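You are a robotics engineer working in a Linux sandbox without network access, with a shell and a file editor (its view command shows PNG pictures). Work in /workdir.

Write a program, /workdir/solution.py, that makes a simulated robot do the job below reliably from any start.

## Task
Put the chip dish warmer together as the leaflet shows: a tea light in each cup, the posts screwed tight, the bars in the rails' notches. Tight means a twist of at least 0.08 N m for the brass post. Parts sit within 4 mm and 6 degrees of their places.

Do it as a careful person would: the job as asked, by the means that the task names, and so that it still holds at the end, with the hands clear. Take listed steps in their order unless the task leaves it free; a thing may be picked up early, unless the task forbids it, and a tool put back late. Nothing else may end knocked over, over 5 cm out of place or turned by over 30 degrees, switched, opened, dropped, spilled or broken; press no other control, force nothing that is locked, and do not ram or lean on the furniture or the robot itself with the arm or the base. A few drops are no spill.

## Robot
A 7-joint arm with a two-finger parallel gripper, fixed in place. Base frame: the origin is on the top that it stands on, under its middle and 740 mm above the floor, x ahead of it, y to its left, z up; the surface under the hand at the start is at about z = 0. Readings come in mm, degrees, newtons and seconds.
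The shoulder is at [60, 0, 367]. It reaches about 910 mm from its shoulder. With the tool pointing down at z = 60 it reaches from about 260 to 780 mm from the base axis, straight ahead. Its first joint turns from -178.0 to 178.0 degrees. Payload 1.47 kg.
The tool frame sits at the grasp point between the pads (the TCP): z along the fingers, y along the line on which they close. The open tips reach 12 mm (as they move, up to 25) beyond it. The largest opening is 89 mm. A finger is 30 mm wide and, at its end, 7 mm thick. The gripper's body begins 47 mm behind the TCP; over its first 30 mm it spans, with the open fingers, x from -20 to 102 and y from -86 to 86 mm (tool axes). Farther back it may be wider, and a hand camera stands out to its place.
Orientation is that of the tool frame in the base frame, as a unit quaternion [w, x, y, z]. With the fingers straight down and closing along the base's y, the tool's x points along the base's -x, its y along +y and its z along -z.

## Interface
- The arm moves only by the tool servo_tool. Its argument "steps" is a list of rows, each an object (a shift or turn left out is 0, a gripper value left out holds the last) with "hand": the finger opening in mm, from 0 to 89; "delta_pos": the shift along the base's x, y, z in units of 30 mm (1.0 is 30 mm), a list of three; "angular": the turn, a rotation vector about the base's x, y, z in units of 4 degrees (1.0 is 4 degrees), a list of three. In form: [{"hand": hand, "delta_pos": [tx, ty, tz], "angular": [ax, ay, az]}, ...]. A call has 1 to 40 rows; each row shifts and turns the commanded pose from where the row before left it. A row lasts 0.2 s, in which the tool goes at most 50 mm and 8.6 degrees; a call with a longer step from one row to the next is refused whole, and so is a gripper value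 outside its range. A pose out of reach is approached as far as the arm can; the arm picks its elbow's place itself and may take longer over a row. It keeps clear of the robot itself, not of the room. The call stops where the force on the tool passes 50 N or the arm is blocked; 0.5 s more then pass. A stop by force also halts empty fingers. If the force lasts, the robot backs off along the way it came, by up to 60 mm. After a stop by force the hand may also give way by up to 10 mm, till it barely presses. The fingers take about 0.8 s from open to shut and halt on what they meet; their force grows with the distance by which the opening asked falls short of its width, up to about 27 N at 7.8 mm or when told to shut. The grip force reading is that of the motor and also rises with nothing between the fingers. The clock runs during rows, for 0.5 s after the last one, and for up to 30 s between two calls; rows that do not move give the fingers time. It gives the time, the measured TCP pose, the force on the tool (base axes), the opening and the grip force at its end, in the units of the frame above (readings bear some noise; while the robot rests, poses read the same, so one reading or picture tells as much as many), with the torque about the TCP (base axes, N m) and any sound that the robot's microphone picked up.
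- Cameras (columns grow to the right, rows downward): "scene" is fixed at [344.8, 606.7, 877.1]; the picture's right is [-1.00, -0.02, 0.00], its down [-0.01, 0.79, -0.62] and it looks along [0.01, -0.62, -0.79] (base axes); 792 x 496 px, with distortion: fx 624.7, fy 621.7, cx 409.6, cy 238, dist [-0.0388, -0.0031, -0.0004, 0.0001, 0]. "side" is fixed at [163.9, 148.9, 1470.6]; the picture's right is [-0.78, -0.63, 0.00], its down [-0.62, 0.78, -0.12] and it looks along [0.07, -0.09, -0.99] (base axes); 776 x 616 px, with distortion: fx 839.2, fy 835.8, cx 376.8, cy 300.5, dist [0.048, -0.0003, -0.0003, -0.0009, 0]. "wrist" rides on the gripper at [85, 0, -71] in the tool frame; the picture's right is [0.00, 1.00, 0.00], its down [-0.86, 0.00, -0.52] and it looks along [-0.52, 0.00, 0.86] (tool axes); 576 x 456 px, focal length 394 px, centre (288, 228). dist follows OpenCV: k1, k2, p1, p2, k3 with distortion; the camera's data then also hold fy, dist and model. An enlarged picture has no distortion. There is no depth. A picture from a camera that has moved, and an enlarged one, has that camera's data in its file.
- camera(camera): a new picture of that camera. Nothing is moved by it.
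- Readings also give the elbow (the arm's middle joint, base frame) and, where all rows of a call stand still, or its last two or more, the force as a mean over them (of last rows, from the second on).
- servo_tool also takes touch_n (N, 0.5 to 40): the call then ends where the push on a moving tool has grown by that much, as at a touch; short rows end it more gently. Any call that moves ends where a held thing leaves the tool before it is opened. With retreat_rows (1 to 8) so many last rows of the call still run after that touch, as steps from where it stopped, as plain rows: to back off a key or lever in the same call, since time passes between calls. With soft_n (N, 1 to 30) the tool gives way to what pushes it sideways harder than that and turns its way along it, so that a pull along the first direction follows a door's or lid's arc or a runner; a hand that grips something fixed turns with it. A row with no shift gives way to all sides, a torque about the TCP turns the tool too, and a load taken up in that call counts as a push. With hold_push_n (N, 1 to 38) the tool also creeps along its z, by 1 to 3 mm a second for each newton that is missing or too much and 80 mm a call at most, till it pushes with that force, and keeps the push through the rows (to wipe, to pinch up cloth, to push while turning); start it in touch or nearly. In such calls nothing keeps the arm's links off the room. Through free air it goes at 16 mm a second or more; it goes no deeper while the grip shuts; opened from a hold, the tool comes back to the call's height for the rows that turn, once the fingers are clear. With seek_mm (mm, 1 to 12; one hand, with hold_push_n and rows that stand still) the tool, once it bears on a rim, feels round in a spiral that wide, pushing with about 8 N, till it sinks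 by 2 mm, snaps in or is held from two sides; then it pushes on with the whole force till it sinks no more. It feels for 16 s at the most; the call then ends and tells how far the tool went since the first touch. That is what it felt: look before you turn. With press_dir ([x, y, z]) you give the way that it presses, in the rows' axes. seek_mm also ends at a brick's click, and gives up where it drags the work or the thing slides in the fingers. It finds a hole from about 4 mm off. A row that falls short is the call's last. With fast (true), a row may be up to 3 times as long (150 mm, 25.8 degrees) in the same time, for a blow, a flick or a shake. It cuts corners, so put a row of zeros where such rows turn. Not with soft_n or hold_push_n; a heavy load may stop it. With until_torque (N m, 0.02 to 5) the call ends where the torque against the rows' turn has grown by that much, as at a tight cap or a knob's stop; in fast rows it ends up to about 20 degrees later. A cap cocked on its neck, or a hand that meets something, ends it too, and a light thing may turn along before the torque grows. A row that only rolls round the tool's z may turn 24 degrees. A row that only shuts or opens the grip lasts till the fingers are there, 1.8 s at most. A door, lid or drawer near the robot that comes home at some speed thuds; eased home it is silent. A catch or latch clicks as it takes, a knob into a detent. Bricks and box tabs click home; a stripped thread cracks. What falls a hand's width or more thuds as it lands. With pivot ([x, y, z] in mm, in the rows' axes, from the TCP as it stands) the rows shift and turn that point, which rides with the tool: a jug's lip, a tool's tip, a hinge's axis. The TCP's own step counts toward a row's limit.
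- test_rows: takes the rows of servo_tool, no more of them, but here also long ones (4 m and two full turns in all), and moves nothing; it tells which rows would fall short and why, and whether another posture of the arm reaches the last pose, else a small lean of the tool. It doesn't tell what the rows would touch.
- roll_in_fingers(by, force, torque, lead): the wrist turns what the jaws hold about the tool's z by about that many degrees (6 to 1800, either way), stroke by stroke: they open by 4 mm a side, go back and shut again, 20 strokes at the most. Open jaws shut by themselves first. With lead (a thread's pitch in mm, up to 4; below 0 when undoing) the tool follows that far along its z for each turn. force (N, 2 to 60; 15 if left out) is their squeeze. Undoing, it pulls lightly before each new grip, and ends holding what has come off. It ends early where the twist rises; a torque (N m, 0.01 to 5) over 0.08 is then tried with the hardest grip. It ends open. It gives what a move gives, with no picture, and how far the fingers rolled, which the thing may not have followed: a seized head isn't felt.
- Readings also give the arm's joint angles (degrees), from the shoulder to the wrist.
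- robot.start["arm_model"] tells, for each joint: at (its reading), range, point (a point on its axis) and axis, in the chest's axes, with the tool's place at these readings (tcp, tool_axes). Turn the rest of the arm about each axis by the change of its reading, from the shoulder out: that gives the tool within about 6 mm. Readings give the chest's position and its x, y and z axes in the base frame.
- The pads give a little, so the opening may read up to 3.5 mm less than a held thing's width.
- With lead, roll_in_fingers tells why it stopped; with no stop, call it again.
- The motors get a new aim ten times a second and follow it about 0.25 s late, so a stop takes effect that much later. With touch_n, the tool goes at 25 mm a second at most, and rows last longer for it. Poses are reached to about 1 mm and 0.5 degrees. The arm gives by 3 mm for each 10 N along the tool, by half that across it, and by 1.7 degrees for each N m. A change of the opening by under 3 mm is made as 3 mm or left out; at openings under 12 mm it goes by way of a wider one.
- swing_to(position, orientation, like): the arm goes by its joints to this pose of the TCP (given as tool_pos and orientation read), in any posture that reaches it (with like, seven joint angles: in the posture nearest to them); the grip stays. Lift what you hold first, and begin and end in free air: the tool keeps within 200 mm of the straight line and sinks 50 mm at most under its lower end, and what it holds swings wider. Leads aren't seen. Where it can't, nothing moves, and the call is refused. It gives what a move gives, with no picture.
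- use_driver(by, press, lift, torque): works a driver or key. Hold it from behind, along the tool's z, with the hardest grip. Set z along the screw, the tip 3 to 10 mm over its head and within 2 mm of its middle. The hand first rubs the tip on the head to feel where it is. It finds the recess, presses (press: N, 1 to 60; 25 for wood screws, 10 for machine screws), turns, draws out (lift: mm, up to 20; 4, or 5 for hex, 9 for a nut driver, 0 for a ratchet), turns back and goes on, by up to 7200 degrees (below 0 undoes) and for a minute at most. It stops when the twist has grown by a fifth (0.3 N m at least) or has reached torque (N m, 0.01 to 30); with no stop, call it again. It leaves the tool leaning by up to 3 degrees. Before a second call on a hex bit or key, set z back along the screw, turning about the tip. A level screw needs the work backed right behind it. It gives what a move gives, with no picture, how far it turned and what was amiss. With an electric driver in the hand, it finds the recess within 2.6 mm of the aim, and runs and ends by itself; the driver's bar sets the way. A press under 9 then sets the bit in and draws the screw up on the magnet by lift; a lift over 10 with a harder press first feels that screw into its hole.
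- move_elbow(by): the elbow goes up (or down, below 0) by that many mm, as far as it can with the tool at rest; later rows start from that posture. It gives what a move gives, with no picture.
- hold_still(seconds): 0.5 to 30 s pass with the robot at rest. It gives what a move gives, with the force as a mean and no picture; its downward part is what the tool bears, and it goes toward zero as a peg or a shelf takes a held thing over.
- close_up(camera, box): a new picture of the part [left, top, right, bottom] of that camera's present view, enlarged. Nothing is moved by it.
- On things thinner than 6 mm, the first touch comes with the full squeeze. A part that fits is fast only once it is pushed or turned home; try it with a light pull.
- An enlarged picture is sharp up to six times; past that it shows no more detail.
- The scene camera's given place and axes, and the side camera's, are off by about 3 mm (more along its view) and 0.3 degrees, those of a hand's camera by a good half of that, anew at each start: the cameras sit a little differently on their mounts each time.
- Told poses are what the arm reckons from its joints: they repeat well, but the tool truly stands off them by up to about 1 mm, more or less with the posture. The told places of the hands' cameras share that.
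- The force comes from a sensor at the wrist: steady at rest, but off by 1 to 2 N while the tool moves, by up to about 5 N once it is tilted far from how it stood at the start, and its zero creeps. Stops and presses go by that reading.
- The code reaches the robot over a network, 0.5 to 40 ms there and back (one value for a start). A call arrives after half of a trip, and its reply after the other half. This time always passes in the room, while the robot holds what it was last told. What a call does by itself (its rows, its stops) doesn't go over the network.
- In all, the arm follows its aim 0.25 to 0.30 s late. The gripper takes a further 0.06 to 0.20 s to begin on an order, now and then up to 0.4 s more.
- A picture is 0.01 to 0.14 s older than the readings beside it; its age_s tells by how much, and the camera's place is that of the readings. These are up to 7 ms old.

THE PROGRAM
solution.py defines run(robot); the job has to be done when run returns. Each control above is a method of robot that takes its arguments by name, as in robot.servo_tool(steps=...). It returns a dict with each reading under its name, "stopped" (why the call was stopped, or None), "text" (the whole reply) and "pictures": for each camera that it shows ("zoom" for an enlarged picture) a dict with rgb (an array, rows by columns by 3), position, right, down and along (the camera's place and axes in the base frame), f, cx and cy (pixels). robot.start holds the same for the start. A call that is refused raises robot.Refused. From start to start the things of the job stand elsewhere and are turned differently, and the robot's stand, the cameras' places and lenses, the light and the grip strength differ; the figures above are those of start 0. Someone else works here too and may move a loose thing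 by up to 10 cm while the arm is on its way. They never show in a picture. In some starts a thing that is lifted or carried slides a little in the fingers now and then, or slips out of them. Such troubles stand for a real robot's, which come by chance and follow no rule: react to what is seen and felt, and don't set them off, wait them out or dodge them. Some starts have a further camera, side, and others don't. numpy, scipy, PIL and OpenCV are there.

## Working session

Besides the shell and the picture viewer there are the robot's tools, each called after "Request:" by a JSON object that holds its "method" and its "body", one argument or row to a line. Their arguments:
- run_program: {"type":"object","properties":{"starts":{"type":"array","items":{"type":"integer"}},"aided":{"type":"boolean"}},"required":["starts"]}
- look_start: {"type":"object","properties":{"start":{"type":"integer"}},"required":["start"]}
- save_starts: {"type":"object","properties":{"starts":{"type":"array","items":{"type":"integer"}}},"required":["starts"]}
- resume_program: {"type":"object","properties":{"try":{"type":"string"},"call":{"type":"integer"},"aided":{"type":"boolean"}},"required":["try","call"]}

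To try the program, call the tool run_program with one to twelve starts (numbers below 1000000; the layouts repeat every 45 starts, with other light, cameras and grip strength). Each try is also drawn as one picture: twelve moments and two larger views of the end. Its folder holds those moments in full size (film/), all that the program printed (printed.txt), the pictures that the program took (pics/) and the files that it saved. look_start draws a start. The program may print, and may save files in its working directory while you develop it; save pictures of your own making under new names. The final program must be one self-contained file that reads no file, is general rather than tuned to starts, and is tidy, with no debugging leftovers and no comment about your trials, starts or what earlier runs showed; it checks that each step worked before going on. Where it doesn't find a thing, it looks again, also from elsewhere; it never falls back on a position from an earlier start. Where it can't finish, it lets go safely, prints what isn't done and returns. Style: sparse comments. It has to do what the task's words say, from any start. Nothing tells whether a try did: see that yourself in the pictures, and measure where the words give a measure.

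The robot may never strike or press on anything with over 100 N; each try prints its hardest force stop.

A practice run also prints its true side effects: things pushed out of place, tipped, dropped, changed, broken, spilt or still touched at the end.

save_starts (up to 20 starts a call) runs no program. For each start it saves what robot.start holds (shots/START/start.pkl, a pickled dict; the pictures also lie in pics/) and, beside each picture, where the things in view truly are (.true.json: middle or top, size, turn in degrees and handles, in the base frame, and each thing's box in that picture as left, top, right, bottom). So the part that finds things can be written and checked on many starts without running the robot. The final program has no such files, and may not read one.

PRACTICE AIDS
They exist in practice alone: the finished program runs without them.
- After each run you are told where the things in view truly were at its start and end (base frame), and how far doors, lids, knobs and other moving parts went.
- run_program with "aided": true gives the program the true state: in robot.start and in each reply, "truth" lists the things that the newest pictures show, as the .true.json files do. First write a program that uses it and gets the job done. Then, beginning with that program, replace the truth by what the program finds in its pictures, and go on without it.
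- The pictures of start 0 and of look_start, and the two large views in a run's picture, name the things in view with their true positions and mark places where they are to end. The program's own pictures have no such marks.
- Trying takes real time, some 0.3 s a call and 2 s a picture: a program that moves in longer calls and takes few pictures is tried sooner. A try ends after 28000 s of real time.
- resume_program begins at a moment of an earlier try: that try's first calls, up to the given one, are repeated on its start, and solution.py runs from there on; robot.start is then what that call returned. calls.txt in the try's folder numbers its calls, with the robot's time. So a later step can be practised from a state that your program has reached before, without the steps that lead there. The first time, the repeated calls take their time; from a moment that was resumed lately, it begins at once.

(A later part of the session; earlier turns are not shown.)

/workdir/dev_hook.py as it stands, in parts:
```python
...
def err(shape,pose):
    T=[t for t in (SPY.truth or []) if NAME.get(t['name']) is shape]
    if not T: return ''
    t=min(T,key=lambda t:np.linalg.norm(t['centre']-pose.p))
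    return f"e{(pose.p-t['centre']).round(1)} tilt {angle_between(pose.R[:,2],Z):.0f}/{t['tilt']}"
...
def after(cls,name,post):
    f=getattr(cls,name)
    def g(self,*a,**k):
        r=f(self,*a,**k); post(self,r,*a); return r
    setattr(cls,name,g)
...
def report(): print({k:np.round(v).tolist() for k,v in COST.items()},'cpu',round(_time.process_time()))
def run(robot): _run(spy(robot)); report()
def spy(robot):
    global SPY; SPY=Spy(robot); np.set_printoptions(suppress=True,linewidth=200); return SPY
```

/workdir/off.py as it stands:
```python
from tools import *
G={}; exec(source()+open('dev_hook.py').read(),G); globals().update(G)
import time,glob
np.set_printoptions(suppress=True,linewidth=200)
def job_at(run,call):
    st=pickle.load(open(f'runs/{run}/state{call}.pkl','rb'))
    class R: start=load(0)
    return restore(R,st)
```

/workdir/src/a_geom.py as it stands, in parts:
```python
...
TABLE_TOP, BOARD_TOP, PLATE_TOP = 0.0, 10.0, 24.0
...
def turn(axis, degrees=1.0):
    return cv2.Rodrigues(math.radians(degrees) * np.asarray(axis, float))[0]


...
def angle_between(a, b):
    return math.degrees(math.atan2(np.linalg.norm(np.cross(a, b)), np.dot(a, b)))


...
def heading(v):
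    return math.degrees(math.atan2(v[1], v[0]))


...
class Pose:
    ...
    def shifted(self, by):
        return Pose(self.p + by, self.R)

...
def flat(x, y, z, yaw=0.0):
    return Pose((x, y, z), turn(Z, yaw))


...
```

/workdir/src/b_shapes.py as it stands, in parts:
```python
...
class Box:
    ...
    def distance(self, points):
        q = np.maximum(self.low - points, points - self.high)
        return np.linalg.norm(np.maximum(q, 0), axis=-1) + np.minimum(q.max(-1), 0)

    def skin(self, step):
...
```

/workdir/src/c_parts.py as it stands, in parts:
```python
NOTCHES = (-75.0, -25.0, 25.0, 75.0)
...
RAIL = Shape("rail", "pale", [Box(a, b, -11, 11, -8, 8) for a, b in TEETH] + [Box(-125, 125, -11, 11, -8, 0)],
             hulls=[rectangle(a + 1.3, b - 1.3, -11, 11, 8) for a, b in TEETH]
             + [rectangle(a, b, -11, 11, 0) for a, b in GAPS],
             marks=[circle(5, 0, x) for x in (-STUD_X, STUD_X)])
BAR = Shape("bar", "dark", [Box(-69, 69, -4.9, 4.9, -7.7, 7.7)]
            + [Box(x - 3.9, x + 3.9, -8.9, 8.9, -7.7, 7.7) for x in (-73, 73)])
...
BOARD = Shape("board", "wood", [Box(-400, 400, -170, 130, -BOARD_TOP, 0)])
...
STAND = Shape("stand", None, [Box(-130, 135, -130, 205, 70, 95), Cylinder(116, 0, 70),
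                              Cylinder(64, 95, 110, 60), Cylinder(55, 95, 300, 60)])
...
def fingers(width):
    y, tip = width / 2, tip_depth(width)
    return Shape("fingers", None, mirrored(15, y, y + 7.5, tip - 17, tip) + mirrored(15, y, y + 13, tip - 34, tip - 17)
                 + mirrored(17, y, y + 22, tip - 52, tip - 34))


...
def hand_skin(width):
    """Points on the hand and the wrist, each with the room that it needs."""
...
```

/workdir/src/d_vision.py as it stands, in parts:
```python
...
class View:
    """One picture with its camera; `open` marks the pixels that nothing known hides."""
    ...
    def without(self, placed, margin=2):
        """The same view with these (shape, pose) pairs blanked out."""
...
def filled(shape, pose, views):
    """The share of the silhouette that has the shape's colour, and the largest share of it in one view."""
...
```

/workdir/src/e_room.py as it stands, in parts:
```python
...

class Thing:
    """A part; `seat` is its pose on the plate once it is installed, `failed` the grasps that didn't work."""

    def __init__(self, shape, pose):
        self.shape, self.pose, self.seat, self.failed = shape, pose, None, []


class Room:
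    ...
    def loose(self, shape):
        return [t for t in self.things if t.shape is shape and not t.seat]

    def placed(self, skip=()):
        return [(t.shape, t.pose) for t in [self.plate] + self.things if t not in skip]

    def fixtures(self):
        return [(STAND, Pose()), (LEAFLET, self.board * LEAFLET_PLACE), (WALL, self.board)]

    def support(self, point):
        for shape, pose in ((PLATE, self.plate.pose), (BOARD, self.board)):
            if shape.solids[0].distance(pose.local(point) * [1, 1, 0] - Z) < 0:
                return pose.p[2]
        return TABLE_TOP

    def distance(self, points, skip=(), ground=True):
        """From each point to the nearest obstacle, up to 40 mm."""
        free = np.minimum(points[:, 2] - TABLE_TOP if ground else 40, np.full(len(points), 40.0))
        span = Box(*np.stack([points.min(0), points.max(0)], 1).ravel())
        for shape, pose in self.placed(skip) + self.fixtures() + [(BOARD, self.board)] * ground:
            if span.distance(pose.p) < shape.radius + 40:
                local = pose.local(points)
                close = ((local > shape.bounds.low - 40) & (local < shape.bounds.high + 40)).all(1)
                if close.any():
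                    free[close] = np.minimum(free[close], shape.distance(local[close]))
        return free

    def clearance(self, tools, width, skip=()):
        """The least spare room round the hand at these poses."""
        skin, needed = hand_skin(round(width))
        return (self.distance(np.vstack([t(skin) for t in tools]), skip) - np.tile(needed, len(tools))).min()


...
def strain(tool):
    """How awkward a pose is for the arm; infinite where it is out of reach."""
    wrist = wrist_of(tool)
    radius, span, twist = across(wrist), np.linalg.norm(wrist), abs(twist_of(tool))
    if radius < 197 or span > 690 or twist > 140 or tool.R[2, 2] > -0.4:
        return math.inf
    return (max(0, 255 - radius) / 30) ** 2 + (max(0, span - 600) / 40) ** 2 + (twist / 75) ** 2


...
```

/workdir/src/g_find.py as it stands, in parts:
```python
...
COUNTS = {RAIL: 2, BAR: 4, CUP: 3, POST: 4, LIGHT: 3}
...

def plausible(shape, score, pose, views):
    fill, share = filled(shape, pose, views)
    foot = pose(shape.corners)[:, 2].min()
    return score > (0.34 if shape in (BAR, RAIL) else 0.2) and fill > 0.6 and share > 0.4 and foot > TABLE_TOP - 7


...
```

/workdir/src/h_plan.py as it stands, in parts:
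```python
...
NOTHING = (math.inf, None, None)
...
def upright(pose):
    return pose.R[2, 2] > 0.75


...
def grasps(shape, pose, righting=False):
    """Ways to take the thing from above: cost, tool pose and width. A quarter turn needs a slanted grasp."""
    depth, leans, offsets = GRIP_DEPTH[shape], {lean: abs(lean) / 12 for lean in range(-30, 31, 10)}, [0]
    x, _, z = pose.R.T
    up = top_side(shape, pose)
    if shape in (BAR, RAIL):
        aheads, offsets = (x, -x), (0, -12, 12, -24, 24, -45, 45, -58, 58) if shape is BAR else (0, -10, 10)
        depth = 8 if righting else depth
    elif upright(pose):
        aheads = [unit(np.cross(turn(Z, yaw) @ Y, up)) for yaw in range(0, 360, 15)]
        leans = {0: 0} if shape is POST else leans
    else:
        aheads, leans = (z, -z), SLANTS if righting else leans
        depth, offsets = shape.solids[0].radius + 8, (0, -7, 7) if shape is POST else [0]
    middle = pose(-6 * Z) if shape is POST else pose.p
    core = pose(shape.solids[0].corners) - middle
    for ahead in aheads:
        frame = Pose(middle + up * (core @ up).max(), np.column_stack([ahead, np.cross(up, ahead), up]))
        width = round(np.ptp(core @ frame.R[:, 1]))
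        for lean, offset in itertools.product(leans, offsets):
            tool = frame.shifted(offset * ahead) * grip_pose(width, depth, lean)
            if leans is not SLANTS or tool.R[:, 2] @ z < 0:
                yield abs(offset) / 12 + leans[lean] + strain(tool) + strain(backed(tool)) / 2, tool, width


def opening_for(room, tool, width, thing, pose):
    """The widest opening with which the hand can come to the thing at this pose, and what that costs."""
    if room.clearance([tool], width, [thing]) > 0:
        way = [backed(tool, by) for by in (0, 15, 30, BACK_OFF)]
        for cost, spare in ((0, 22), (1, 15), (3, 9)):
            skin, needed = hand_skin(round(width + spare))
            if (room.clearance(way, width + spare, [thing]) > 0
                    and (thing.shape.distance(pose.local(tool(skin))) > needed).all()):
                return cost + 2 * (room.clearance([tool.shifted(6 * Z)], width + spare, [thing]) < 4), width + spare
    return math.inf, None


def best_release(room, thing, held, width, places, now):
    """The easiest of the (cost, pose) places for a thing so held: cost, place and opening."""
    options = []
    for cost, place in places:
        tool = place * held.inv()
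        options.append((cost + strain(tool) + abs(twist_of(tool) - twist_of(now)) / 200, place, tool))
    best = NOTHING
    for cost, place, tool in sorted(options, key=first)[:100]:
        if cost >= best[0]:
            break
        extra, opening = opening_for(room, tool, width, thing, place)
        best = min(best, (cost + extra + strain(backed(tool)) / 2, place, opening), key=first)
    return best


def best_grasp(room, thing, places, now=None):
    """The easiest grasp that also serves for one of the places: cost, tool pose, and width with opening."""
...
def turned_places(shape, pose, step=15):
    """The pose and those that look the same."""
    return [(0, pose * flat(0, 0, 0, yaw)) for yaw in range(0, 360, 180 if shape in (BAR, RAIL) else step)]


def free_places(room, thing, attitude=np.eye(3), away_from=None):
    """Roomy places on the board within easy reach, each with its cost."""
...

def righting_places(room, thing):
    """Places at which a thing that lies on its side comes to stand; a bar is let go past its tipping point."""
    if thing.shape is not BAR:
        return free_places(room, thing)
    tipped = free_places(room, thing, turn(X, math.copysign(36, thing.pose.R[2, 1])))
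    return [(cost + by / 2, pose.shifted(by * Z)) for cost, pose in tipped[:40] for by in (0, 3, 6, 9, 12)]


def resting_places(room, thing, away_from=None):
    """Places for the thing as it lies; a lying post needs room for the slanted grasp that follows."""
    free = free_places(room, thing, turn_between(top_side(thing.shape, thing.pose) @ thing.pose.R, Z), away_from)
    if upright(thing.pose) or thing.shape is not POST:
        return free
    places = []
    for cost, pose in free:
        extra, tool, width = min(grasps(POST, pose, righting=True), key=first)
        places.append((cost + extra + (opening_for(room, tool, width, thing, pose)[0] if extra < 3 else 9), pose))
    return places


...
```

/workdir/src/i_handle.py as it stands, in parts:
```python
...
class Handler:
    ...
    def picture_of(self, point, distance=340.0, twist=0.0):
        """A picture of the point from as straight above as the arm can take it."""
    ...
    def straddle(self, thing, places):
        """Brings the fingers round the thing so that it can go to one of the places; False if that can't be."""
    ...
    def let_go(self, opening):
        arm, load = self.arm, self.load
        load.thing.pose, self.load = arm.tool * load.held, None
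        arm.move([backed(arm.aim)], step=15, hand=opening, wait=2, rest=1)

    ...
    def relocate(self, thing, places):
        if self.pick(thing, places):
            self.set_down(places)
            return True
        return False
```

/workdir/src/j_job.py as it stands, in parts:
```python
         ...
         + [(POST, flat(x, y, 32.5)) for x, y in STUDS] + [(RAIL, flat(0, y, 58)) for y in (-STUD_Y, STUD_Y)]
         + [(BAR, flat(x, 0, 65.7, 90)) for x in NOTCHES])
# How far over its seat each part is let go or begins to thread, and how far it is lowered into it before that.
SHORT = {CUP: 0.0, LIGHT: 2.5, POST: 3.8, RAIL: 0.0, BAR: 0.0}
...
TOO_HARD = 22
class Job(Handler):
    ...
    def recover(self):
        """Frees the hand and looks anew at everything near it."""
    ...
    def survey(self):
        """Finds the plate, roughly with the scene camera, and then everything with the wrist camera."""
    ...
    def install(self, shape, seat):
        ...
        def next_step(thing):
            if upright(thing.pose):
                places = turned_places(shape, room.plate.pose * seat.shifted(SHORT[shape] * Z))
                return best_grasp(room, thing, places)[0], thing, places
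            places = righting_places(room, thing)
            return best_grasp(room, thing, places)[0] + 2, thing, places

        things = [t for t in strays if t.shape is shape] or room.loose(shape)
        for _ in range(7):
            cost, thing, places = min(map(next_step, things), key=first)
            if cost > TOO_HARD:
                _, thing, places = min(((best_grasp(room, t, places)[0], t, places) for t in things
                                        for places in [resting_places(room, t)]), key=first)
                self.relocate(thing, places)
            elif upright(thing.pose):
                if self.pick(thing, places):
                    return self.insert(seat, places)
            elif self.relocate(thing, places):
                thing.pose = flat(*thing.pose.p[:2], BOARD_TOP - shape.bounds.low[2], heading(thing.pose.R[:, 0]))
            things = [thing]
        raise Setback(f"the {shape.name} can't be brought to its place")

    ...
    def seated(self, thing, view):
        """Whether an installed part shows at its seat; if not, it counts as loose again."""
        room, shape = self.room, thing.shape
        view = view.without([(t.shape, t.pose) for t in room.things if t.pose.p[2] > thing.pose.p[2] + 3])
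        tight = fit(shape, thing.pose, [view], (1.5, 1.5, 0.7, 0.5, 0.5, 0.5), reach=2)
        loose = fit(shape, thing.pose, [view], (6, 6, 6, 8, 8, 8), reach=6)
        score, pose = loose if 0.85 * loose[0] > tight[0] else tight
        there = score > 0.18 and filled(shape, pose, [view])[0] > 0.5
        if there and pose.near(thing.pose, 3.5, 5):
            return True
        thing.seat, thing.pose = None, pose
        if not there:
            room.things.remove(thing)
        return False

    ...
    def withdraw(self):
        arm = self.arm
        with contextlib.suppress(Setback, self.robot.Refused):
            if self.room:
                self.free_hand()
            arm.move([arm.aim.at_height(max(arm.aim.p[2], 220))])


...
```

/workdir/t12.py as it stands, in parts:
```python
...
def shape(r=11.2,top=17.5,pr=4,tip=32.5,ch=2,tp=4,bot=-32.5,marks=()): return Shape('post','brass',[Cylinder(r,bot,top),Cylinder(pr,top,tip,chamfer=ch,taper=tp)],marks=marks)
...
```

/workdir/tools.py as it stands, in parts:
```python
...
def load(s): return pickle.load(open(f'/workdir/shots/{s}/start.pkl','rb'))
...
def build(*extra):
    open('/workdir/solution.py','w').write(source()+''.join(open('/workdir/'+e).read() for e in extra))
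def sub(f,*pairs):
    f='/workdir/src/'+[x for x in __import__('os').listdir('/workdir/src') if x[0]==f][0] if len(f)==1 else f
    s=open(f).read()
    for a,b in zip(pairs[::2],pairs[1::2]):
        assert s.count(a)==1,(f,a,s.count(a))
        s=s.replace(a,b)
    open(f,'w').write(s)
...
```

View /workdir/v/a.png

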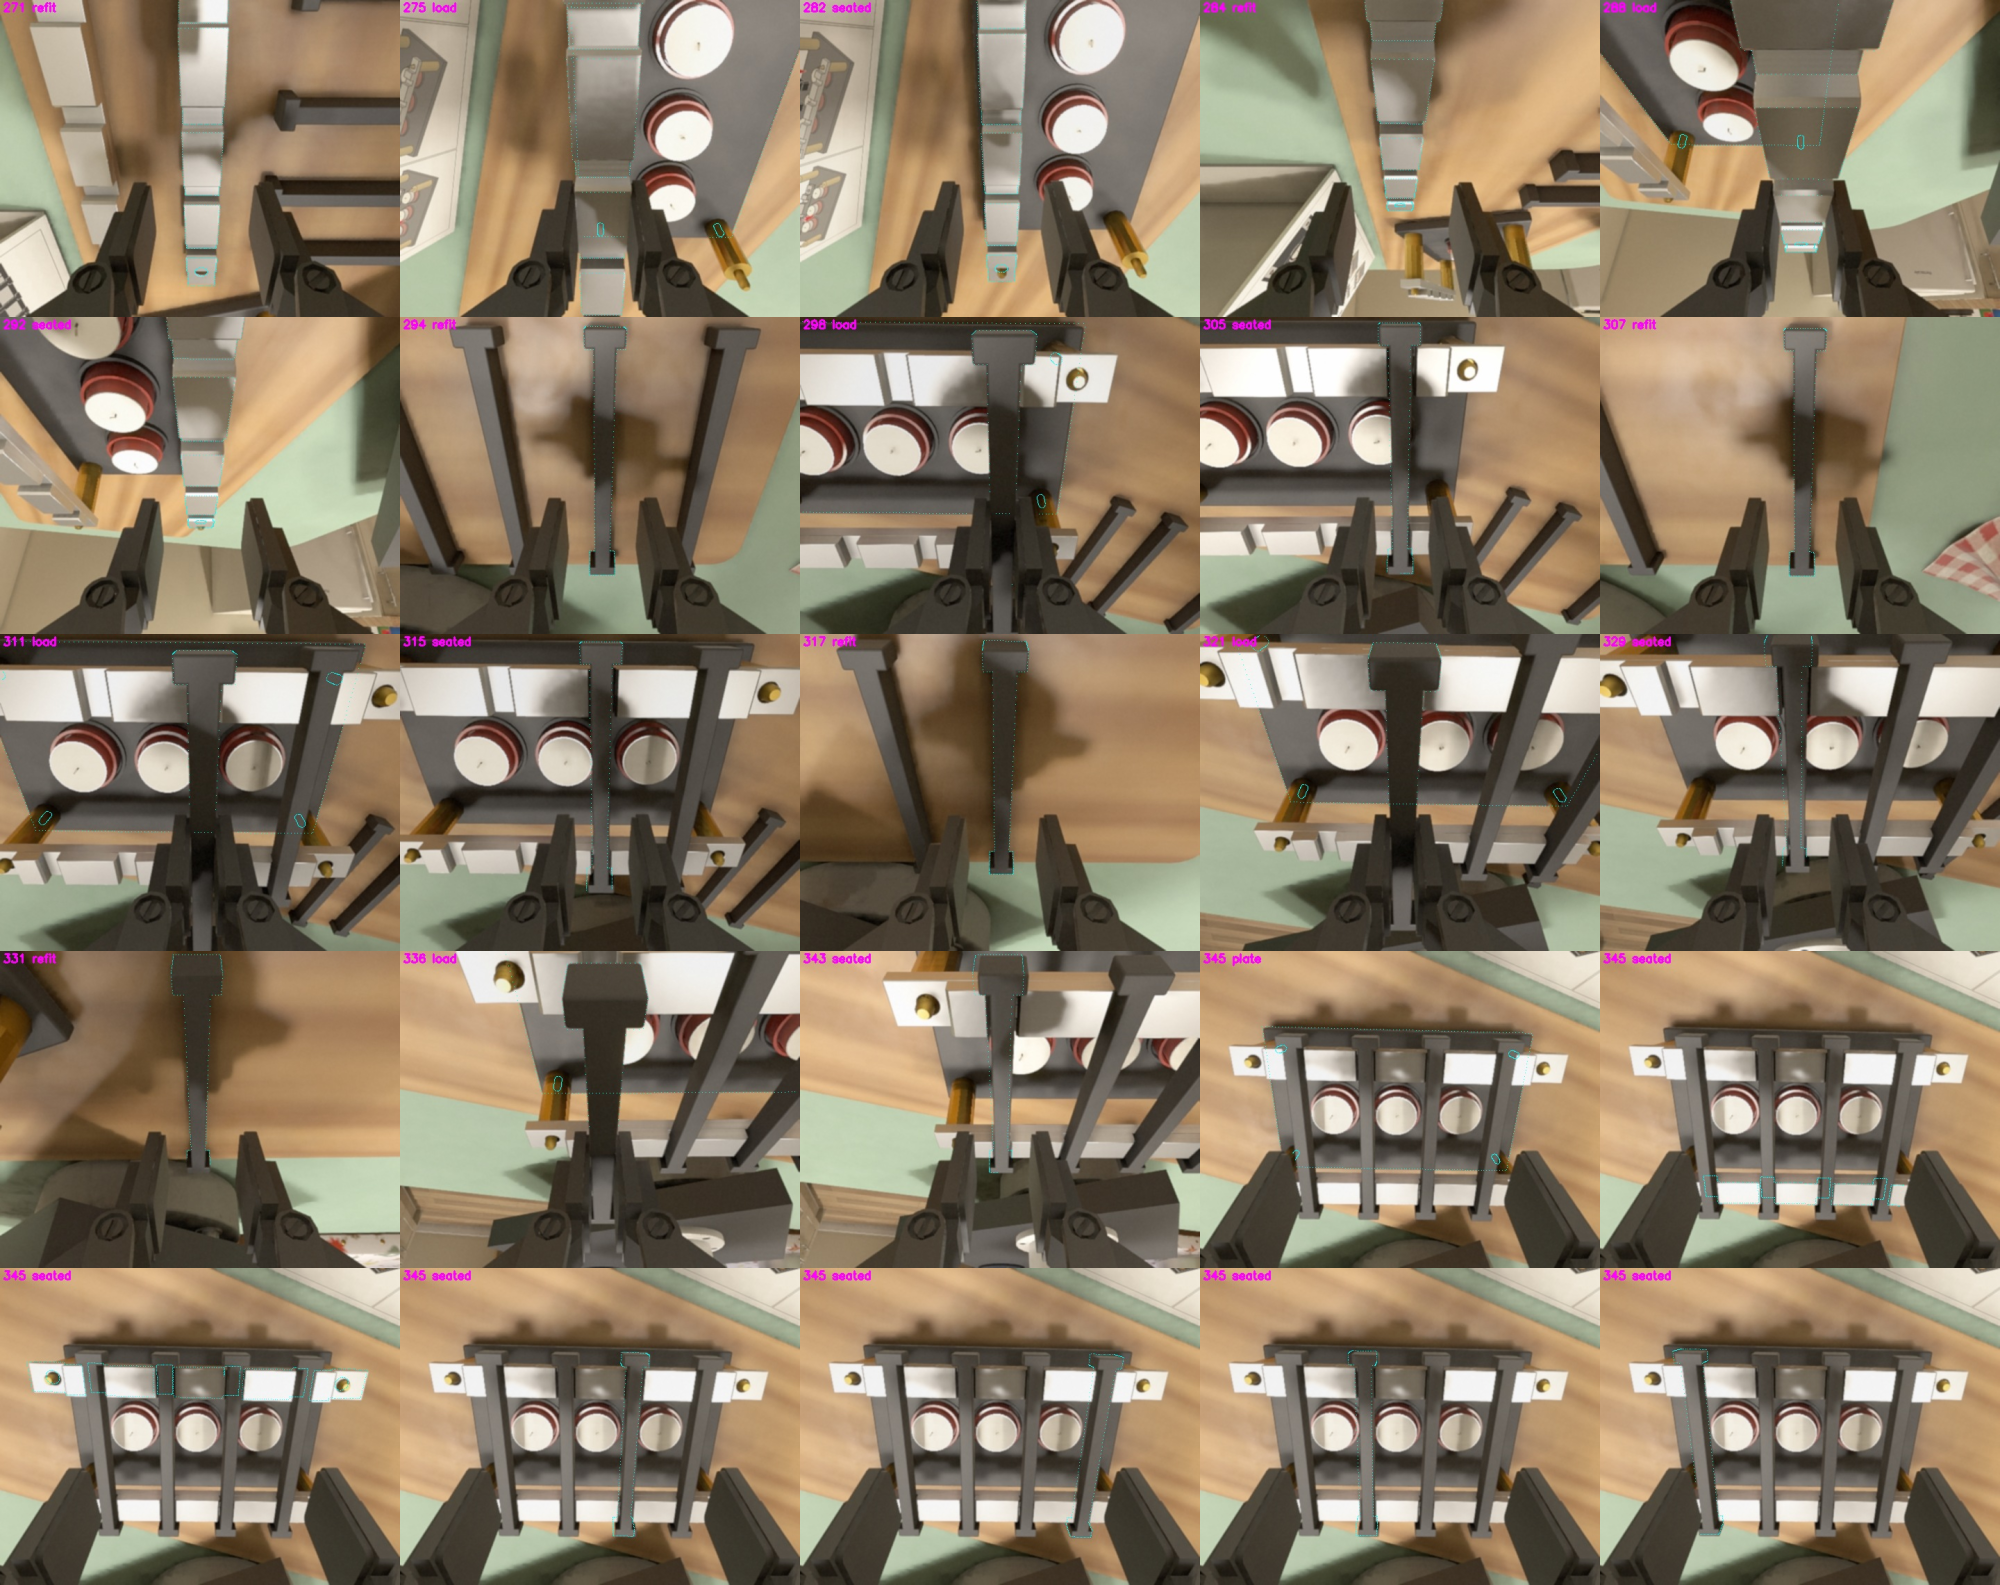

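```bash
cd /workdir
python3 - <<'E'
from tools import *
sub('g','''def plausible(shape, score, pose, views):
    fill, share = filled(shape, pose, views)
    foot = pose(shape.corners)[:, 2].min()
    return score > (0.34 if shape in (BAR, RAIL) else 0.2) and fill > 0.6 and share > 0.4 and foot > TABLE_TOP - 7
''','''def coloured(shape, fill):
    """The rails shine and may mirror the dark hand."""
    return fill > (0.25 if shape is RAIL else 0.55)


def plausible(shape, score, pose, views):
    fill, share = filled(shape, pose, views)
    foot = pose(shape.corners)[:, 2].min()
    return score > (0.34 if shape in (BAR, RAIL) else 0.2) and coloured(shape, fill) and share > 0.4 and foot > -7
''')
sub('j','filled(shape, pose, [view])[0] > 0.5','coloured(shape, filled(shape, pose, [view])[0])')
sub('dev_hook.py','LAST={}','''LAST={}; INDEX=[]
def _index(s,r):
    INDEX.append(dict(call=SPY.n,tool=(r[1].p,r[1].R),width=r[2],mount=(s.mount.p,s.mount.R),truth=SPY.truth,pic={k:(cv2.imencode('.png',v)[1] if k=='rgb' else v) for k,v in r[0].items()}))
    pickle.dump(INDEX[-1],open(f'view{SPY.n:04d}.pkl','wb'))
after(Arm,'picture',_index)''')
open('off.py','a').write('''def view_at(run,call,mount=None):
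    d=pickle.load(open(f'runs/{run}/view{call:04d}.pkl','rb')); p=dict(d['pic']); p['rgb']=cv2.imdecode(p['rgb'],1); tool=Pose(*d['tool'])
    return View(p,tool*(mount or Pose(*d['mount']))).without([(fingers(round(d['width'])),tool),(STAND,Pose())]),tool,d
''')
open('dev_e.py','w').write('''
def run(robot):
    job=Job(spy(robot)); job.survey(); room=job.room
    print([(t.shape.name[:3],err(t.shape,t.pose)) for t in room.things if t.shape in (BAR,RAIL)])
    for t in room.loose(BAR)+room.loose(RAIL):
        if angle_between(t.pose.R[:,2],Z)>3:
            print('odd',t.shape.name,t.pose.p.round(),angle_between(t.pose.R[:,2],Z))
            try:
                pl=resting_places(room,t) if upright(t.pose) else righting_places(room,t)
                job.relocate(t,pl)
                t.pose=flat(*t.pose.p[:2], BOARD_TOP - t.shape.bounds.low[2], heading(t.pose.R[:, 0]))
                job.straddle(t,resting_places(room,t)); job.let_go(job.arm.width)
                job.picture_of(t.pose.p,200)
            except Setback as e: print('SETBACK',e); job.recover()
    job.withdraw(); report()
''')
build('dev_hook.py','dev_e.py')
E
```

```text
(no output)
```

Request:
{"method": "run_program", "body": {
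  "starts": [5],
  "aided": true
}}

```text
start 5: the program ran to its end; ended at 70 s after 21 calls; force stops 0; side effects: none; picture: runs/023_start5/film.png
truly, at the start (base frame, mm): candle cup middle [614.0, 24.0, 17.0], turned 83.0 degrees; tea light middle [564.0, 112.0, 20.0], turned -35.0 degrees; candle cup middle [502.0, 40.0, 17.0], turned 139.0 degrees; tea light middle [517.0, 210.0, 20.0], turned -139.0 degrees; candle cup middle [489.0, -47.0, 17.0], turned 74.0 degrees; tea light middle [403.0, 40.0, 20.0], turned -155.0 degrees; notched rail middle [136.0, -400.0, 18.0], turned 51.0 degrees; notched rail middle [122.0, -334.0, 18.0], turned -135.0 degrees; grid bar middle [99.0, -191.0, 18.0], turned -135.0 degrees; grid bar middle [59.0, -231.0, 18.0], turned -135.0 degrees; grid bar middle [20.0, -270.0, 18.0], turned -135.0 degrees; grid bar middle [-66.0, -363.0, 9.0], turned -137.0 degrees; brass post middle [457.0, 173.0, 21.0], turned 172.0 degrees; brass post middle [334.0, 180.0, 18.0], turned 95.0 degrees; brass post middle [287.0, 159.0, 11.0], turned -94.0 degrees; brass post middle [339.0, 85.0, 43.0], turned -135.0 degrees
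truly, at the end (base frame, mm): candle cup middle [614.0, 24.0, 17.0], turned 83.0 degrees; tea light middle [564.0, 112.0, 20.0], turned -35.0 degrees; candle cup middle [502.0, 40.0, 17.0], turned 139.0 degrees; tea light middle [517.0, 210.0, 20.0], turned -139.0 degrees; candle cup middle [489.0, -47.0, 17.0], turned 74.0 degrees; tea light middle [403.0, 40.0, 20.0], turned -155.0 degrees; notched rail middle [136.0, -400.0, 18.0], turned 51.0 degrees; notched rail middle [122.0, -334.0, 18.0], turned -135.0 degrees; grid bar middle [99.0, -191.0, 18.0], turned -135.0 degrees; grid bar middle [59.0, -231.0, 18.0], turned -135.0 degrees; grid bar middle [20.0, -270.0, 18.0], turned -135.0 degrees; grid bar middle [-64.0, -375.0, 8.0], turned 61.0 degrees; brass post middle [457.0, 173.0, 21.0], turned 172.0 degrees; brass post middle [334.0, 180.0, 18.0], turned 95.0 degrees; brass post middle [287.0, 159.0, 11.0], turned -94.0 degrees; brass post middle [339.0, 85.0, 43.0], turned -135.0 degrees
  #11 plate [-16.5  -9.   -0. ] -0.01 s0.38 f0.98
  stock 16
-- #11 t=18 survey
[('rai', 'e[ 0.3  0.8 -0.6] tilt 0/0'), ('rai', 'e[ 0.1  0.1 -0.4] tilt 0/0'), ('bar', 'e[ 0.1  0.3 -0.1] tilt 90/90'), ('bar', 'e[ 0.4  1.1 -0. ] tilt 0/0'), ('bar', 'e[-0.2  0.6 -0.1] tilt 0/0'), ('bar', 'e[-0.   0.8  0.1] tilt 0/0')]
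odd bar [ -66. -363.    9.] 90.00084881578385
  #13 refit bar e[0.3 0.3 0. ] tilt 90/90 s0.60 f0.98
  #15 picked bar at [ -66. -363.    9.] lean -0 twist -120 w 16.0 Fz -1.7
  #16 servo_tool stopped: stopped in row 5: the held thing left the tool; the commanded pose is now the measured one [-0.4, -0.1, 0.1]
SETBACK stopped in row 5: the held thing left the tool; the commanded pose is now the measured one
  stock [('rai', 136, -399, 17), ('rai', 122, -334, 18), ('bar', 59, -230, 18), ('bar', 99, -190, 18), ('cup', 613, 24, 17), ('cup', 488, -48, 17), ('cup', 501, 39, 17), ('pos', 339, 84, 43), ('pos', 287, 159, 11), ('pos', 334, 180, 19), ('pos', 457, 172, 21), ('tea', 564, 111, 19), ('tea', 517, 209, 19), ('tea', 403, 39, 19), ('bar', 20, -269, 18), ('bar', -64, -375, 8)]
-- #20 t=68 recover
{'camera': [8.0, 0.0, 9.0], 'servo_tool': [13.0, 70.0, 50.0]} cpu 38
```

Request:
{"method": "run_program", "body": {
  "starts": [20],
  "aided": true
}}

```text
start 20: the program ran to its end; ended at 63 s after 28 calls; force stops 0; side effects: none; picture: runs/024_start20/film.png
truly, at the start (base frame, mm): candle cup middle [415.0, 570.0, 17.0], turned -97.0 degrees; tea light middle [282.0, 567.0, 20.0], turned 153.0 degrees; candle cup middle [355.0, 490.0, 17.0], turned -90.0 degrees; tea light middle [235.0, 472.0, 20.0], turned -137.0 degrees; candle cup middle [380.0, 241.0, 17.0], turned 61.0 degrees; tea light middle [270.0, 410.0, 20.0], turned -90.0 degrees; notched rail middle [387.0, -50.0, 18.0], turned -90.0 degrees; notched rail middle [323.0, -50.0, 18.0], turned -90.0 degrees; grid bar middle [205.0, 35.0, 18.0], turned -90.0 degrees; grid bar middle [205.0, -21.0, 18.0], turned -90.0 degrees; grid bar middle [205.0, -77.0, 18.0], turned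 -90.0 degrees; grid bar middle [205.0, -192.0, 15.0], turned 80.0 degrees; brass post middle [175.0, 643.0, 12.0], turned 18.0 degrees; brass post middle [90.0, 403.0, 11.0], turned 164.0 degrees; brass post middle [107.0, 442.0, 16.0], turned -141.0 degrees; brass post middle [152.0, 508.0, 21.0], turned -175.0 degrees
truly, at the end (base frame, mm): candle cup middle [415.0, 570.0, 17.0], turned -97.0 degrees; tea light middle [282.0, 567.0, 20.0], turned 153.0 degrees; candle cup middle [355.0, 490.0, 17.0], turned -90.0 degrees; tea light middle [235.0, 472.0, 20.0], turned -137.0 degrees; candle cup middle [380.0, 241.0, 17.0], turned 61.0 degrees; tea light middle [270.0, 410.0, 20.0], turned -90.0 degrees; notched rail middle [387.0, -50.0, 18.0], turned -90.0 degrees; notched rail middle [323.0, -50.0, 18.0], turned -90.0 degrees; grid bar middle [205.0, 35.0, 18.0], turned -90.0 degrees; grid bar middle [205.0, -21.0, 18.0], turned -90.0 degrees; grid bar middle [205.0, -77.0, 18.0], turned -90.0 degrees; grid bar middle [381.0, 371.0, 18.0], turned -179.0 degrees; brass post middle [175.0, 643.0, 12.0], turned 18.0 degrees; brass post middle [90.0, 403.0, 11.0], turned 164.0 degrees; brass post middle [107.0, 442.0, 16.0], turned -141.0 degrees; brass post middle [152.0, 508.0, 21.0], turned -175.0 degrees
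  #11 plate [-17.5 -10.8  -0.2] 0.18 s0.46 f0.98
  stock 16
-- #11 t=14 survey
[('rai', 'e[ 0.3 -0.1 -0.3] tilt 0/0'), ('rai', 'e[ 0.7  0.2 -0.2] tilt 0/0'), ('bar', 'e[ 0.  -0.4 -0.5] tilt 0/0'), ('bar', 'e[ 0.6 -0.6 -1.3] tilt 19/18'), ('bar', 'e[ 0.  -0.2 -0.4] tilt 0/0'), ('bar', 'e[ 0.2 -0.4 -0.5] tilt 0/0')]
odd bar [ 206. -193.   14.] 19.09564157462191
  #13 refit bar e[ 0.3  0.6 -1.5] tilt 18/18 s0.53 f0.97
  #15 picked bar at [ 205. -191.   13.] lean -3 twist 44 w 10.0 Fz -2.1
  #17 load bar shift [ 0.  -0.  -0.1] [ 0.   0.1 -0.1] e[-0.5  0.  -1. ] tilt 0/1 w 10.0 s0.56 f0.96
  #19 above -0.7 F [-0.1 -0.1  1.7] J [ 23.  40.  24. 120. -35.  27. -17.]
-- #20 t=53 set down
  #22 refit bar e[-0.4 -0.3 -0.2] tilt 0/0 s0.52 f0.96
{'camera': [10.0, 0.0, 11.0], 'servo_tool': [18.0, 63.0, 52.0]} cpu 25
```

```bash
cd /workdir; ls -ld --time-style=full-iso runs/02[3-9]*/printed.txt runs/02[3-9]*/solution.py
```

```text
-rw-r--r-- 1 agent agent  1189 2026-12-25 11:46:01.616509463 +0000 runs/023_start5/printed.txt
-rw-r--r-- 1 agent agent 71406 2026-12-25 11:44:24.504505367 +0000 runs/023_start5/solution.py
-rw-r--r-- 1 agent agent   814 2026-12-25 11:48:00.209260006 +0000 runs/024_start20/printed.txt
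-rw-r--r-- 1 agent agent 71406 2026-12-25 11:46:31.572563048 +0000 runs/024_start20/solution.py
```

```bash
cd /workdir; OMP_NUM_THREADS=1 python3 -m cProfile -s tottime mock.py 5 | cut -c1-150 | head -30; python3 -c "
from mock import *
print(len(hand_skin(30)[0]),len(fingers(30).skin),{s.name:len(s.skin) for s in COUNTS})"
```

```text
5 ok 16 192s rows 250s picks 22 unwinds 0  SLIDE cup(l0,t-5)>l0,t-6,o15 cup(l0,t6)>l0,t46,o15 cup(l0,t13)>l0,t39,o15 tea(l0,t2)>l0,t3,o15 tea(l0,t-7)>
         71739887 function calls (71674615 primitive calls) in 192.456 seconds

   Ordered by: internal time

   ncalls  tottime  percall  cumtime  percall filename:lineno(function)
  8268403   69.044    0.000   69.044    0.000 {method 'reduce' of 'numpy.ufunc' objects}
   119577   32.093    0.000  163.343    0.001 <string>:519(distance)
  2919327   20.468    0.000   51.404    0.000 <string>:128(distance)
   821625   15.117    0.000   15.321    0.000 <string>:74(local)
  3258095   11.582    0.000   21.181    0.000 _linalg.py:2623(norm)
   843225    5.967    0.000    6.284    0.000 <string>:71(__call__)
   165591    2.649    0.000    2.649    0.000 <string>:144(distance)
  2379569    1.757    0.000    1.757    0.000 {built-in method numpy.array}
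  3040356    1.395    0.000   21.180    0.000 {method 'max' of 'numpy.ndarray' objects}
   117756    1.277    0.000  170.196    0.001 <string>:531(clearance)
   238089    1.191    0.000    2.023    0.000 shape_base.py:220(vstack)
   262628    1.157    0.000    5.760    0.000 <string>:541(strain)
  5204110    1.067    0.000    1.067    0.000 {built-in method numpy.asarray}
   594352    0.997    0.000    2.718    0.000 <string>:107(twist_of)
   117756    0.979    0.000    1.740    0.000 _shape_base_impl.py:1211(tile)
   307166    0.973    0.000    2.658    0.000 fromnumeric.py:69(_wrapreduction)
   307166    0.950    0.000   24.327    0.000 <string>:167(distance)
   120215    0.938    0.000    1.062    0.000 shape_base.py:380(stack)
   323337    0.897    0.000    2.550    0.000 <string>:68(__mul__)
     1067    0.896    0.001  172.486    0.162 <string>:835(best_release)
  3040356    0.888    0.000   19.784    0.000 _methods.py:41(_amax)
  2920459    0.726    0.000    0.726    0.000 {method 'conj' of 'numpy.ndarray' objects}
  3421261    0.678    0.000    0.678    0.000 {built-in method builtins.isinstance}
   594352    0.650    0.000    0.956    0.000 <string>:103(yaw_of)
1132 448 {'rail': 916, 'bar': 302, 'cup': 80, 'post': 113, 'tea light': 68}
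```

```bash
cd /workdir && python3 - <<'E'
from tools import *
sub('b','''        q = np.maximum(self.low - points, points - self.high)
        return np.linalg.norm(np.maximum(q, 0), axis=-1) + np.minimum(q.max(-1), 0)
''','''        q = np.maximum(self.low - points, points - self.high).T
        x, y, z = np.maximum(q, 0)
        return np.sqrt(x * x + y * y + z * z) + np.minimum(np.maximum(np.maximum(q[0], q[1]), q[2]), 0)
''')
sub('e','''        span = Box(*np.stack([points.min(0), points.max(0)], 1).ravel())
        for shape, pose in self.placed(skip) + self.fixtures() + [(BOARD, self.board)] * ground:
            if span.distance(pose.p) < shape.radius + 40:
                local = pose.local(points)
                close = ((local > shape.bounds.low - 40) & (local < shape.bounds.high + 40)).all(1)
                if close.any():
                    free[close] = np.minimum(free[close], shape.distance(local[close]))
        return free
''','''        low = np.flatnonzero(points[:, 2] < LOW_ZONE)
        for shape, pose in self.placed(skip) + self.fixtures() + [(BOARD, self.board)] * ground:
            which = low if shape.colour else np.arange(len(points))
            local = pose.local(points[which])
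            close = shape.bounds.distance(local) < 40
            if close.any():
                free[which[close]] = np.minimum(free[which[close]], shape.distance(local[close]))
        return free
''')
sub('e','''class Thing:''','''LOW_ZONE = 140.0


class Thing:''')
sub('h','''    if room.clearance([tool], width, [thing]) > 0:
        way''','''    skin, needed = hand_skin(width)
    if (tool(skin)[:, 2] - needed).min() > room.support(pose.p) and room.clearance([tool], width, [thing]) > 0:
        way''','''    best = NOTHING
    for cost, tool, width in sorted(options, key=first):
        if cost >= best[0]:
''','''    best, least = NOTHING, min(map(first, places), default=math.inf)
    for cost, tool, width in sorted(options, key=first):
        if cost + least >= best[0] - 0.5:
''')
sub('j','''            cost, thing, places = min(map(next_step, things), key=first)
''','''            for group in ([t for t in things if upright(t.pose)], things):
                cost, thing, places = min(map(next_step, group), key=first, default=NOTHING)
                if cost <= TOO_HARD:
                    break
''')
E
OMP_NUM_THREADS=1 python3 -m cProfile -s cumtime mock.py 5 | cut -c1-150 | head -30
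```

```text
5 ok 16 81s rows 250s picks 22 unwinds 0  SLIDE cup(l0,t-5)>l0,t-6,o15 cup(l0,t6)>l0,t46,o15 cup(l0,t13)>l0,t39,o15 tea(l0,t2)>l0,t3,o15 tea(l0,t-7)>l
         15161897 function calls (15133631 primitive calls) in 81.936 seconds

   Ordered by: cumulative time

   ncalls  tottime  percall  cumtime  percall filename:lineno(function)
    381/1    0.062    0.000   81.939   81.939 {built-in method builtins.exec}
        1    0.000    0.000   81.939   81.939 mock.py:1(<module>)
        1    0.000    0.000   81.280   81.280 <string>:1168(assemble)
       19    0.000    0.000   81.280    4.278 <string>:1182(persist)
       16    0.002    0.000   80.414    5.026 <string>:1276(install)
       77    0.129    0.002   67.227    0.873 <string>:855(best_grasp)
    37933    0.437    0.000   62.599    0.002 <string>:827(opening_for)
    14370    0.436    0.000   61.334    0.004 <string>:535(clearance)
    14899   15.805    0.001   59.699    0.004 <string>:523(distance)
      588    0.496    0.001   59.306    0.101 <string>:840(best_release)
       21    0.001    0.000   43.073    2.051 mock.py:32(pick)
       21    0.000    0.000   43.072    2.051 <string>:1087(pick)
       21    0.004    0.000   43.068    2.051 <string>:1064(straddle)
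        5    0.000    0.000   39.795    7.959 <string>:1148(relocate)
   430666   31.411    0.000   31.411    0.000 <string>:128(distance)
47548/33958    0.062    0.000   29.642    0.001 {built-in method builtins.min}
       34    0.009    0.000   28.046    0.825 <string>:1290(next_step)
       46    0.002    0.000    9.991    0.217 <string>:995(travel)
       46    0.067    0.001    9.920    0.216 <string>:963(route)
   379080    9.393    0.000    9.551    0.000 <string>:74(local)
       21    0.001    0.000    7.763    0.370 <string>:1104(carry)
       16    0.000    0.000    5.714    0.357 <string>:1344(insert)
     2379    0.713    0.000    4.626    0.002 <string>:571(in_steps)
      282    0.015    0.000    4.226    0.015 <string>:969(spare)
```

```bash
cd /workdir; python3 - <<'E'
from tools import *
sub('e','''        low = np.flatnonzero(points[:, 2] < LOW_ZONE)
        for shape, pose in self.placed(skip) + self.fixtures() + [(BOARD, self.board)] * ground:
            which = low if shape.colour else np.arange(len(points))
            local = pose.local(points[which])
            close = shape.bounds.distance(local) < 40
            if close.any():
                free[which[close]] = np.minimum(free[which[close]], shape.distance(local[close]))
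        return free
''','''        span = Box(*np.stack([points.min(0), points.max(0)], 1).ravel())
        obstacles = self.placed(skip) + self.fixtures() + [(BOARD, self.board)] * ground
        for gap, (shape, pose) in zip(span.distance(np.array([pose.p for _, pose in obstacles])), obstacles):
            if gap < shape.radius + 40:
                local = pose.local(points)
                close = shape.bounds.distance(local) < free
                if close.any():
                    free[close] = np.minimum(free[close], shape.distance(local[close]))
        return free
''','''LOW_ZONE = 140.0


''','','tool.R[2, 2] > -0.4','tool.R[2, 2] > -0.3')
s=open('src/h_plan.py').read()
a=s.index('def righting_places'); b=s.index('def resting_places')
s=s[:a]+'''def seat_places(thing, seat):
    """The poses in which the thing can go to this seat. A bar taken on its side goes into the notches aslant
    and settles when it is let go."""
    places = turned_places(thing.shape, seat)
    if upright(thing.pose):
        return places
    side = math.copysign(1, thing.pose.R[2, 1])
    return [(0, pose * Pose((0, -2.1 * side, 2.5), turn(X, 20 * side))) for _, pose in places]


'''+s[b:]
open('src/h_plan.py','w').write(s)
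sub('h','''        depth = 8 if righting else depth
''','''        depth += 0 if upright(pose) else 3
''','''        depth, offsets = shape.solids[0].radius + 8''','''        depth, offsets = shape.solids[0].radius + 8''')
sub('j','''         + [(BAR, flat(x, 0, 65.7, 90)) for x in NOTCHES])''','''         + [(BAR, flat(x, 0, 65.7, 90)) for x in sorted(NOTCHES, key=abs)])''',
'''            if upright(thing.pose):
                places = turned_places(shape, room.plate.pose * seat.shifted(SHORT[shape] * Z))
                return best_grasp(room, thing, places)[0], thing, places
            places = righting_places(room, thing)
            return best_grasp(room, thing, places)[0] + 2, thing, places
''','''            if upright(thing.pose) or shape is BAR:
                places = seat_places(thing, room.plate.pose * seat.shifted(SHORT[shape] * Z))
            else:
                places = free_places(room, thing)
            return best_grasp(room, thing, places)[0], thing, places
''','''            elif upright(thing.pose):
''','''            elif upright(thing.pose) or shape is BAR:
''')
E
export OMP_NUM_THREADS=1; (python3 mock.py 5 10 12 > v/m1.txt &  python3 mock.py 8 19 > v/m2.txt; wait); cat v/m1.txt v/m2.txt | sed 's/SLIDE.*tea//'
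```

```text
Trying again: the bar can't be brought to its place.
5 FAIL 'recover' 16 16s rows 226s picks 27 unwinds 0  (l0,t5)>l0,t36,o15 pos(l0,t-2)>l0,t-4,o15 pos(l55,t59)>l-35,t19,o15 pos(l0,t5)>l0,t3,o15 pos(l-30,t-39)>l60,t-47,o15 pos(l0,t0)>l0,t4,o15 pos(l-0,t-28)>l-0,t-43,o15 pos(l55,t-44)>l-35,t-13,o15 pos(l0,t2)>l0,t-2,o15 rai(l0,t-50)>l0,t-90,o15 rai(l-30,t-55)>l-30,t-88,o15 bar(l0,t53)>l0,t6,o15 bar(l-10,t45)>l-10,t-5,o15 bar(l-20,t33)>l-20,t16,o15 barNOWAY barNOWAY barNOWAY barNOWAY barNOWAY barNOWAY barNOWAY
Trying again: the post can't be brought to its place.
10 FAIL 'recover' 16 18s rows 131s picks 19 unwinds 0  (l0,t0)>l0,t25,o15 pos(l-35,t-29)>l55,t-39,o15 pos(l0,t-7)>l0,t-4,o15 pos(l-10,t-34)>l-10,t-40,o15 pos(l55,t-40)>l-35,t-10,o15 pos(l0,t5)>l0,t3,o15 posNOWAY posNOWAY posNOWAY posNOWAY posNOWAY posNOWAY posNOWAY
Trying again: the bar can't be brought to its place.
12 FAIL 'recover' 16 16s rows 244s picks 28 unwinds 0  (l0,t11)>l0,t38,o15 pos(l55,t94)>l-35,t24,o15 pos(l0,t-5)>l0,t-4,o15 pos(l-40,t28)>l50,t49,o15 pos(l0,t2)>l0,t3,o15 pos(l55,t82)>l-35,t16,o15 pos(l0,t2)>l0,t4,o15 pos(l-10,t20)>l-10,t45,o15 pos(l55,t47)>l-35,t16,o15 pos(l0,t2)>l0,t-2,o15 rai(l0,t-56)>l0,t-90,o15 rai(l-30,t-60)>l-30,t-88,o15 bar(l0,t59)>l0,t6,o15 bar(l-10,t45)>l-10,t-5,o15 bar(l-20,t33)>l-20,t16,o15 barNOWAY barNOWAY barNOWAY barNOWAY barNOWAY barNOWAY barNOWAY
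Trying again: the bar can't be brought to its place.
8 FAIL 'recover' 16 23s rows 236s picks 27 unwinds 1  (l0,t-7)>l0,t5,o15 pos(l55,t44)>l-35,t19,o15 pos(l0,t5)>l0,t5,o15 pos(l55,t-45)>l-35,t-16,o15 pos(l0,t-2)>l0,t-7,o15 pos(l55,t-52)>l-35,t-16,o15 pos(l0,t-2)>l0,t4,o15 pos(l55,t21)>l-35,t13,o15 pos(l0,t-2)>l0,t-1,o15 rai(l0,t-74)>l0,t63,o15 rai(l0,t-79)>l0,t52,o15 bar(l-20,t27)>l-20,t-28,o15 bar(l-10,t42)>l-10,t-35,o15 bar(l-30,t-14)UNWIND>l-30,t-20,o15 barNOWAY barNOWAY barNOWAY barNOWAY barNOWAY barNOWAY barNOWAY
Trying again: the bar can't be brought to its place.
19 FAIL 'recover' 16 23s rows 230s picks 27 unwinds 0  (l0,t-7)>l0,t33,o15 pos(l55,t-49)>l-35,t-14,o15 pos(l0,t0)>l0,t-2,o15 pos(l-35,t53)>l55,t48,o15 pos(l0,t0)>l0,t4,o15 pos(l55,t-60)>l-35,t-2,o15 pos(l0,t-2)>l0,t5,o15 pos(l-30,t-133)>l60,t-46,o15 pos(l0,t2)>l0,t-0,o15 rai(l0,t-56)>l0,t-88,o15 rai(l-30,t-60)>l-30,t-86,o15 bar(l0,t53)>l0,t7,o15 bar(l-10,t45)>l-10,t-4,o15 bar(l-20,t33)>l-20,t18,o15 barNOWAY barNOWAY barNOWAY barNOWAY barNOWAY barNOWAY barNOWAY
```

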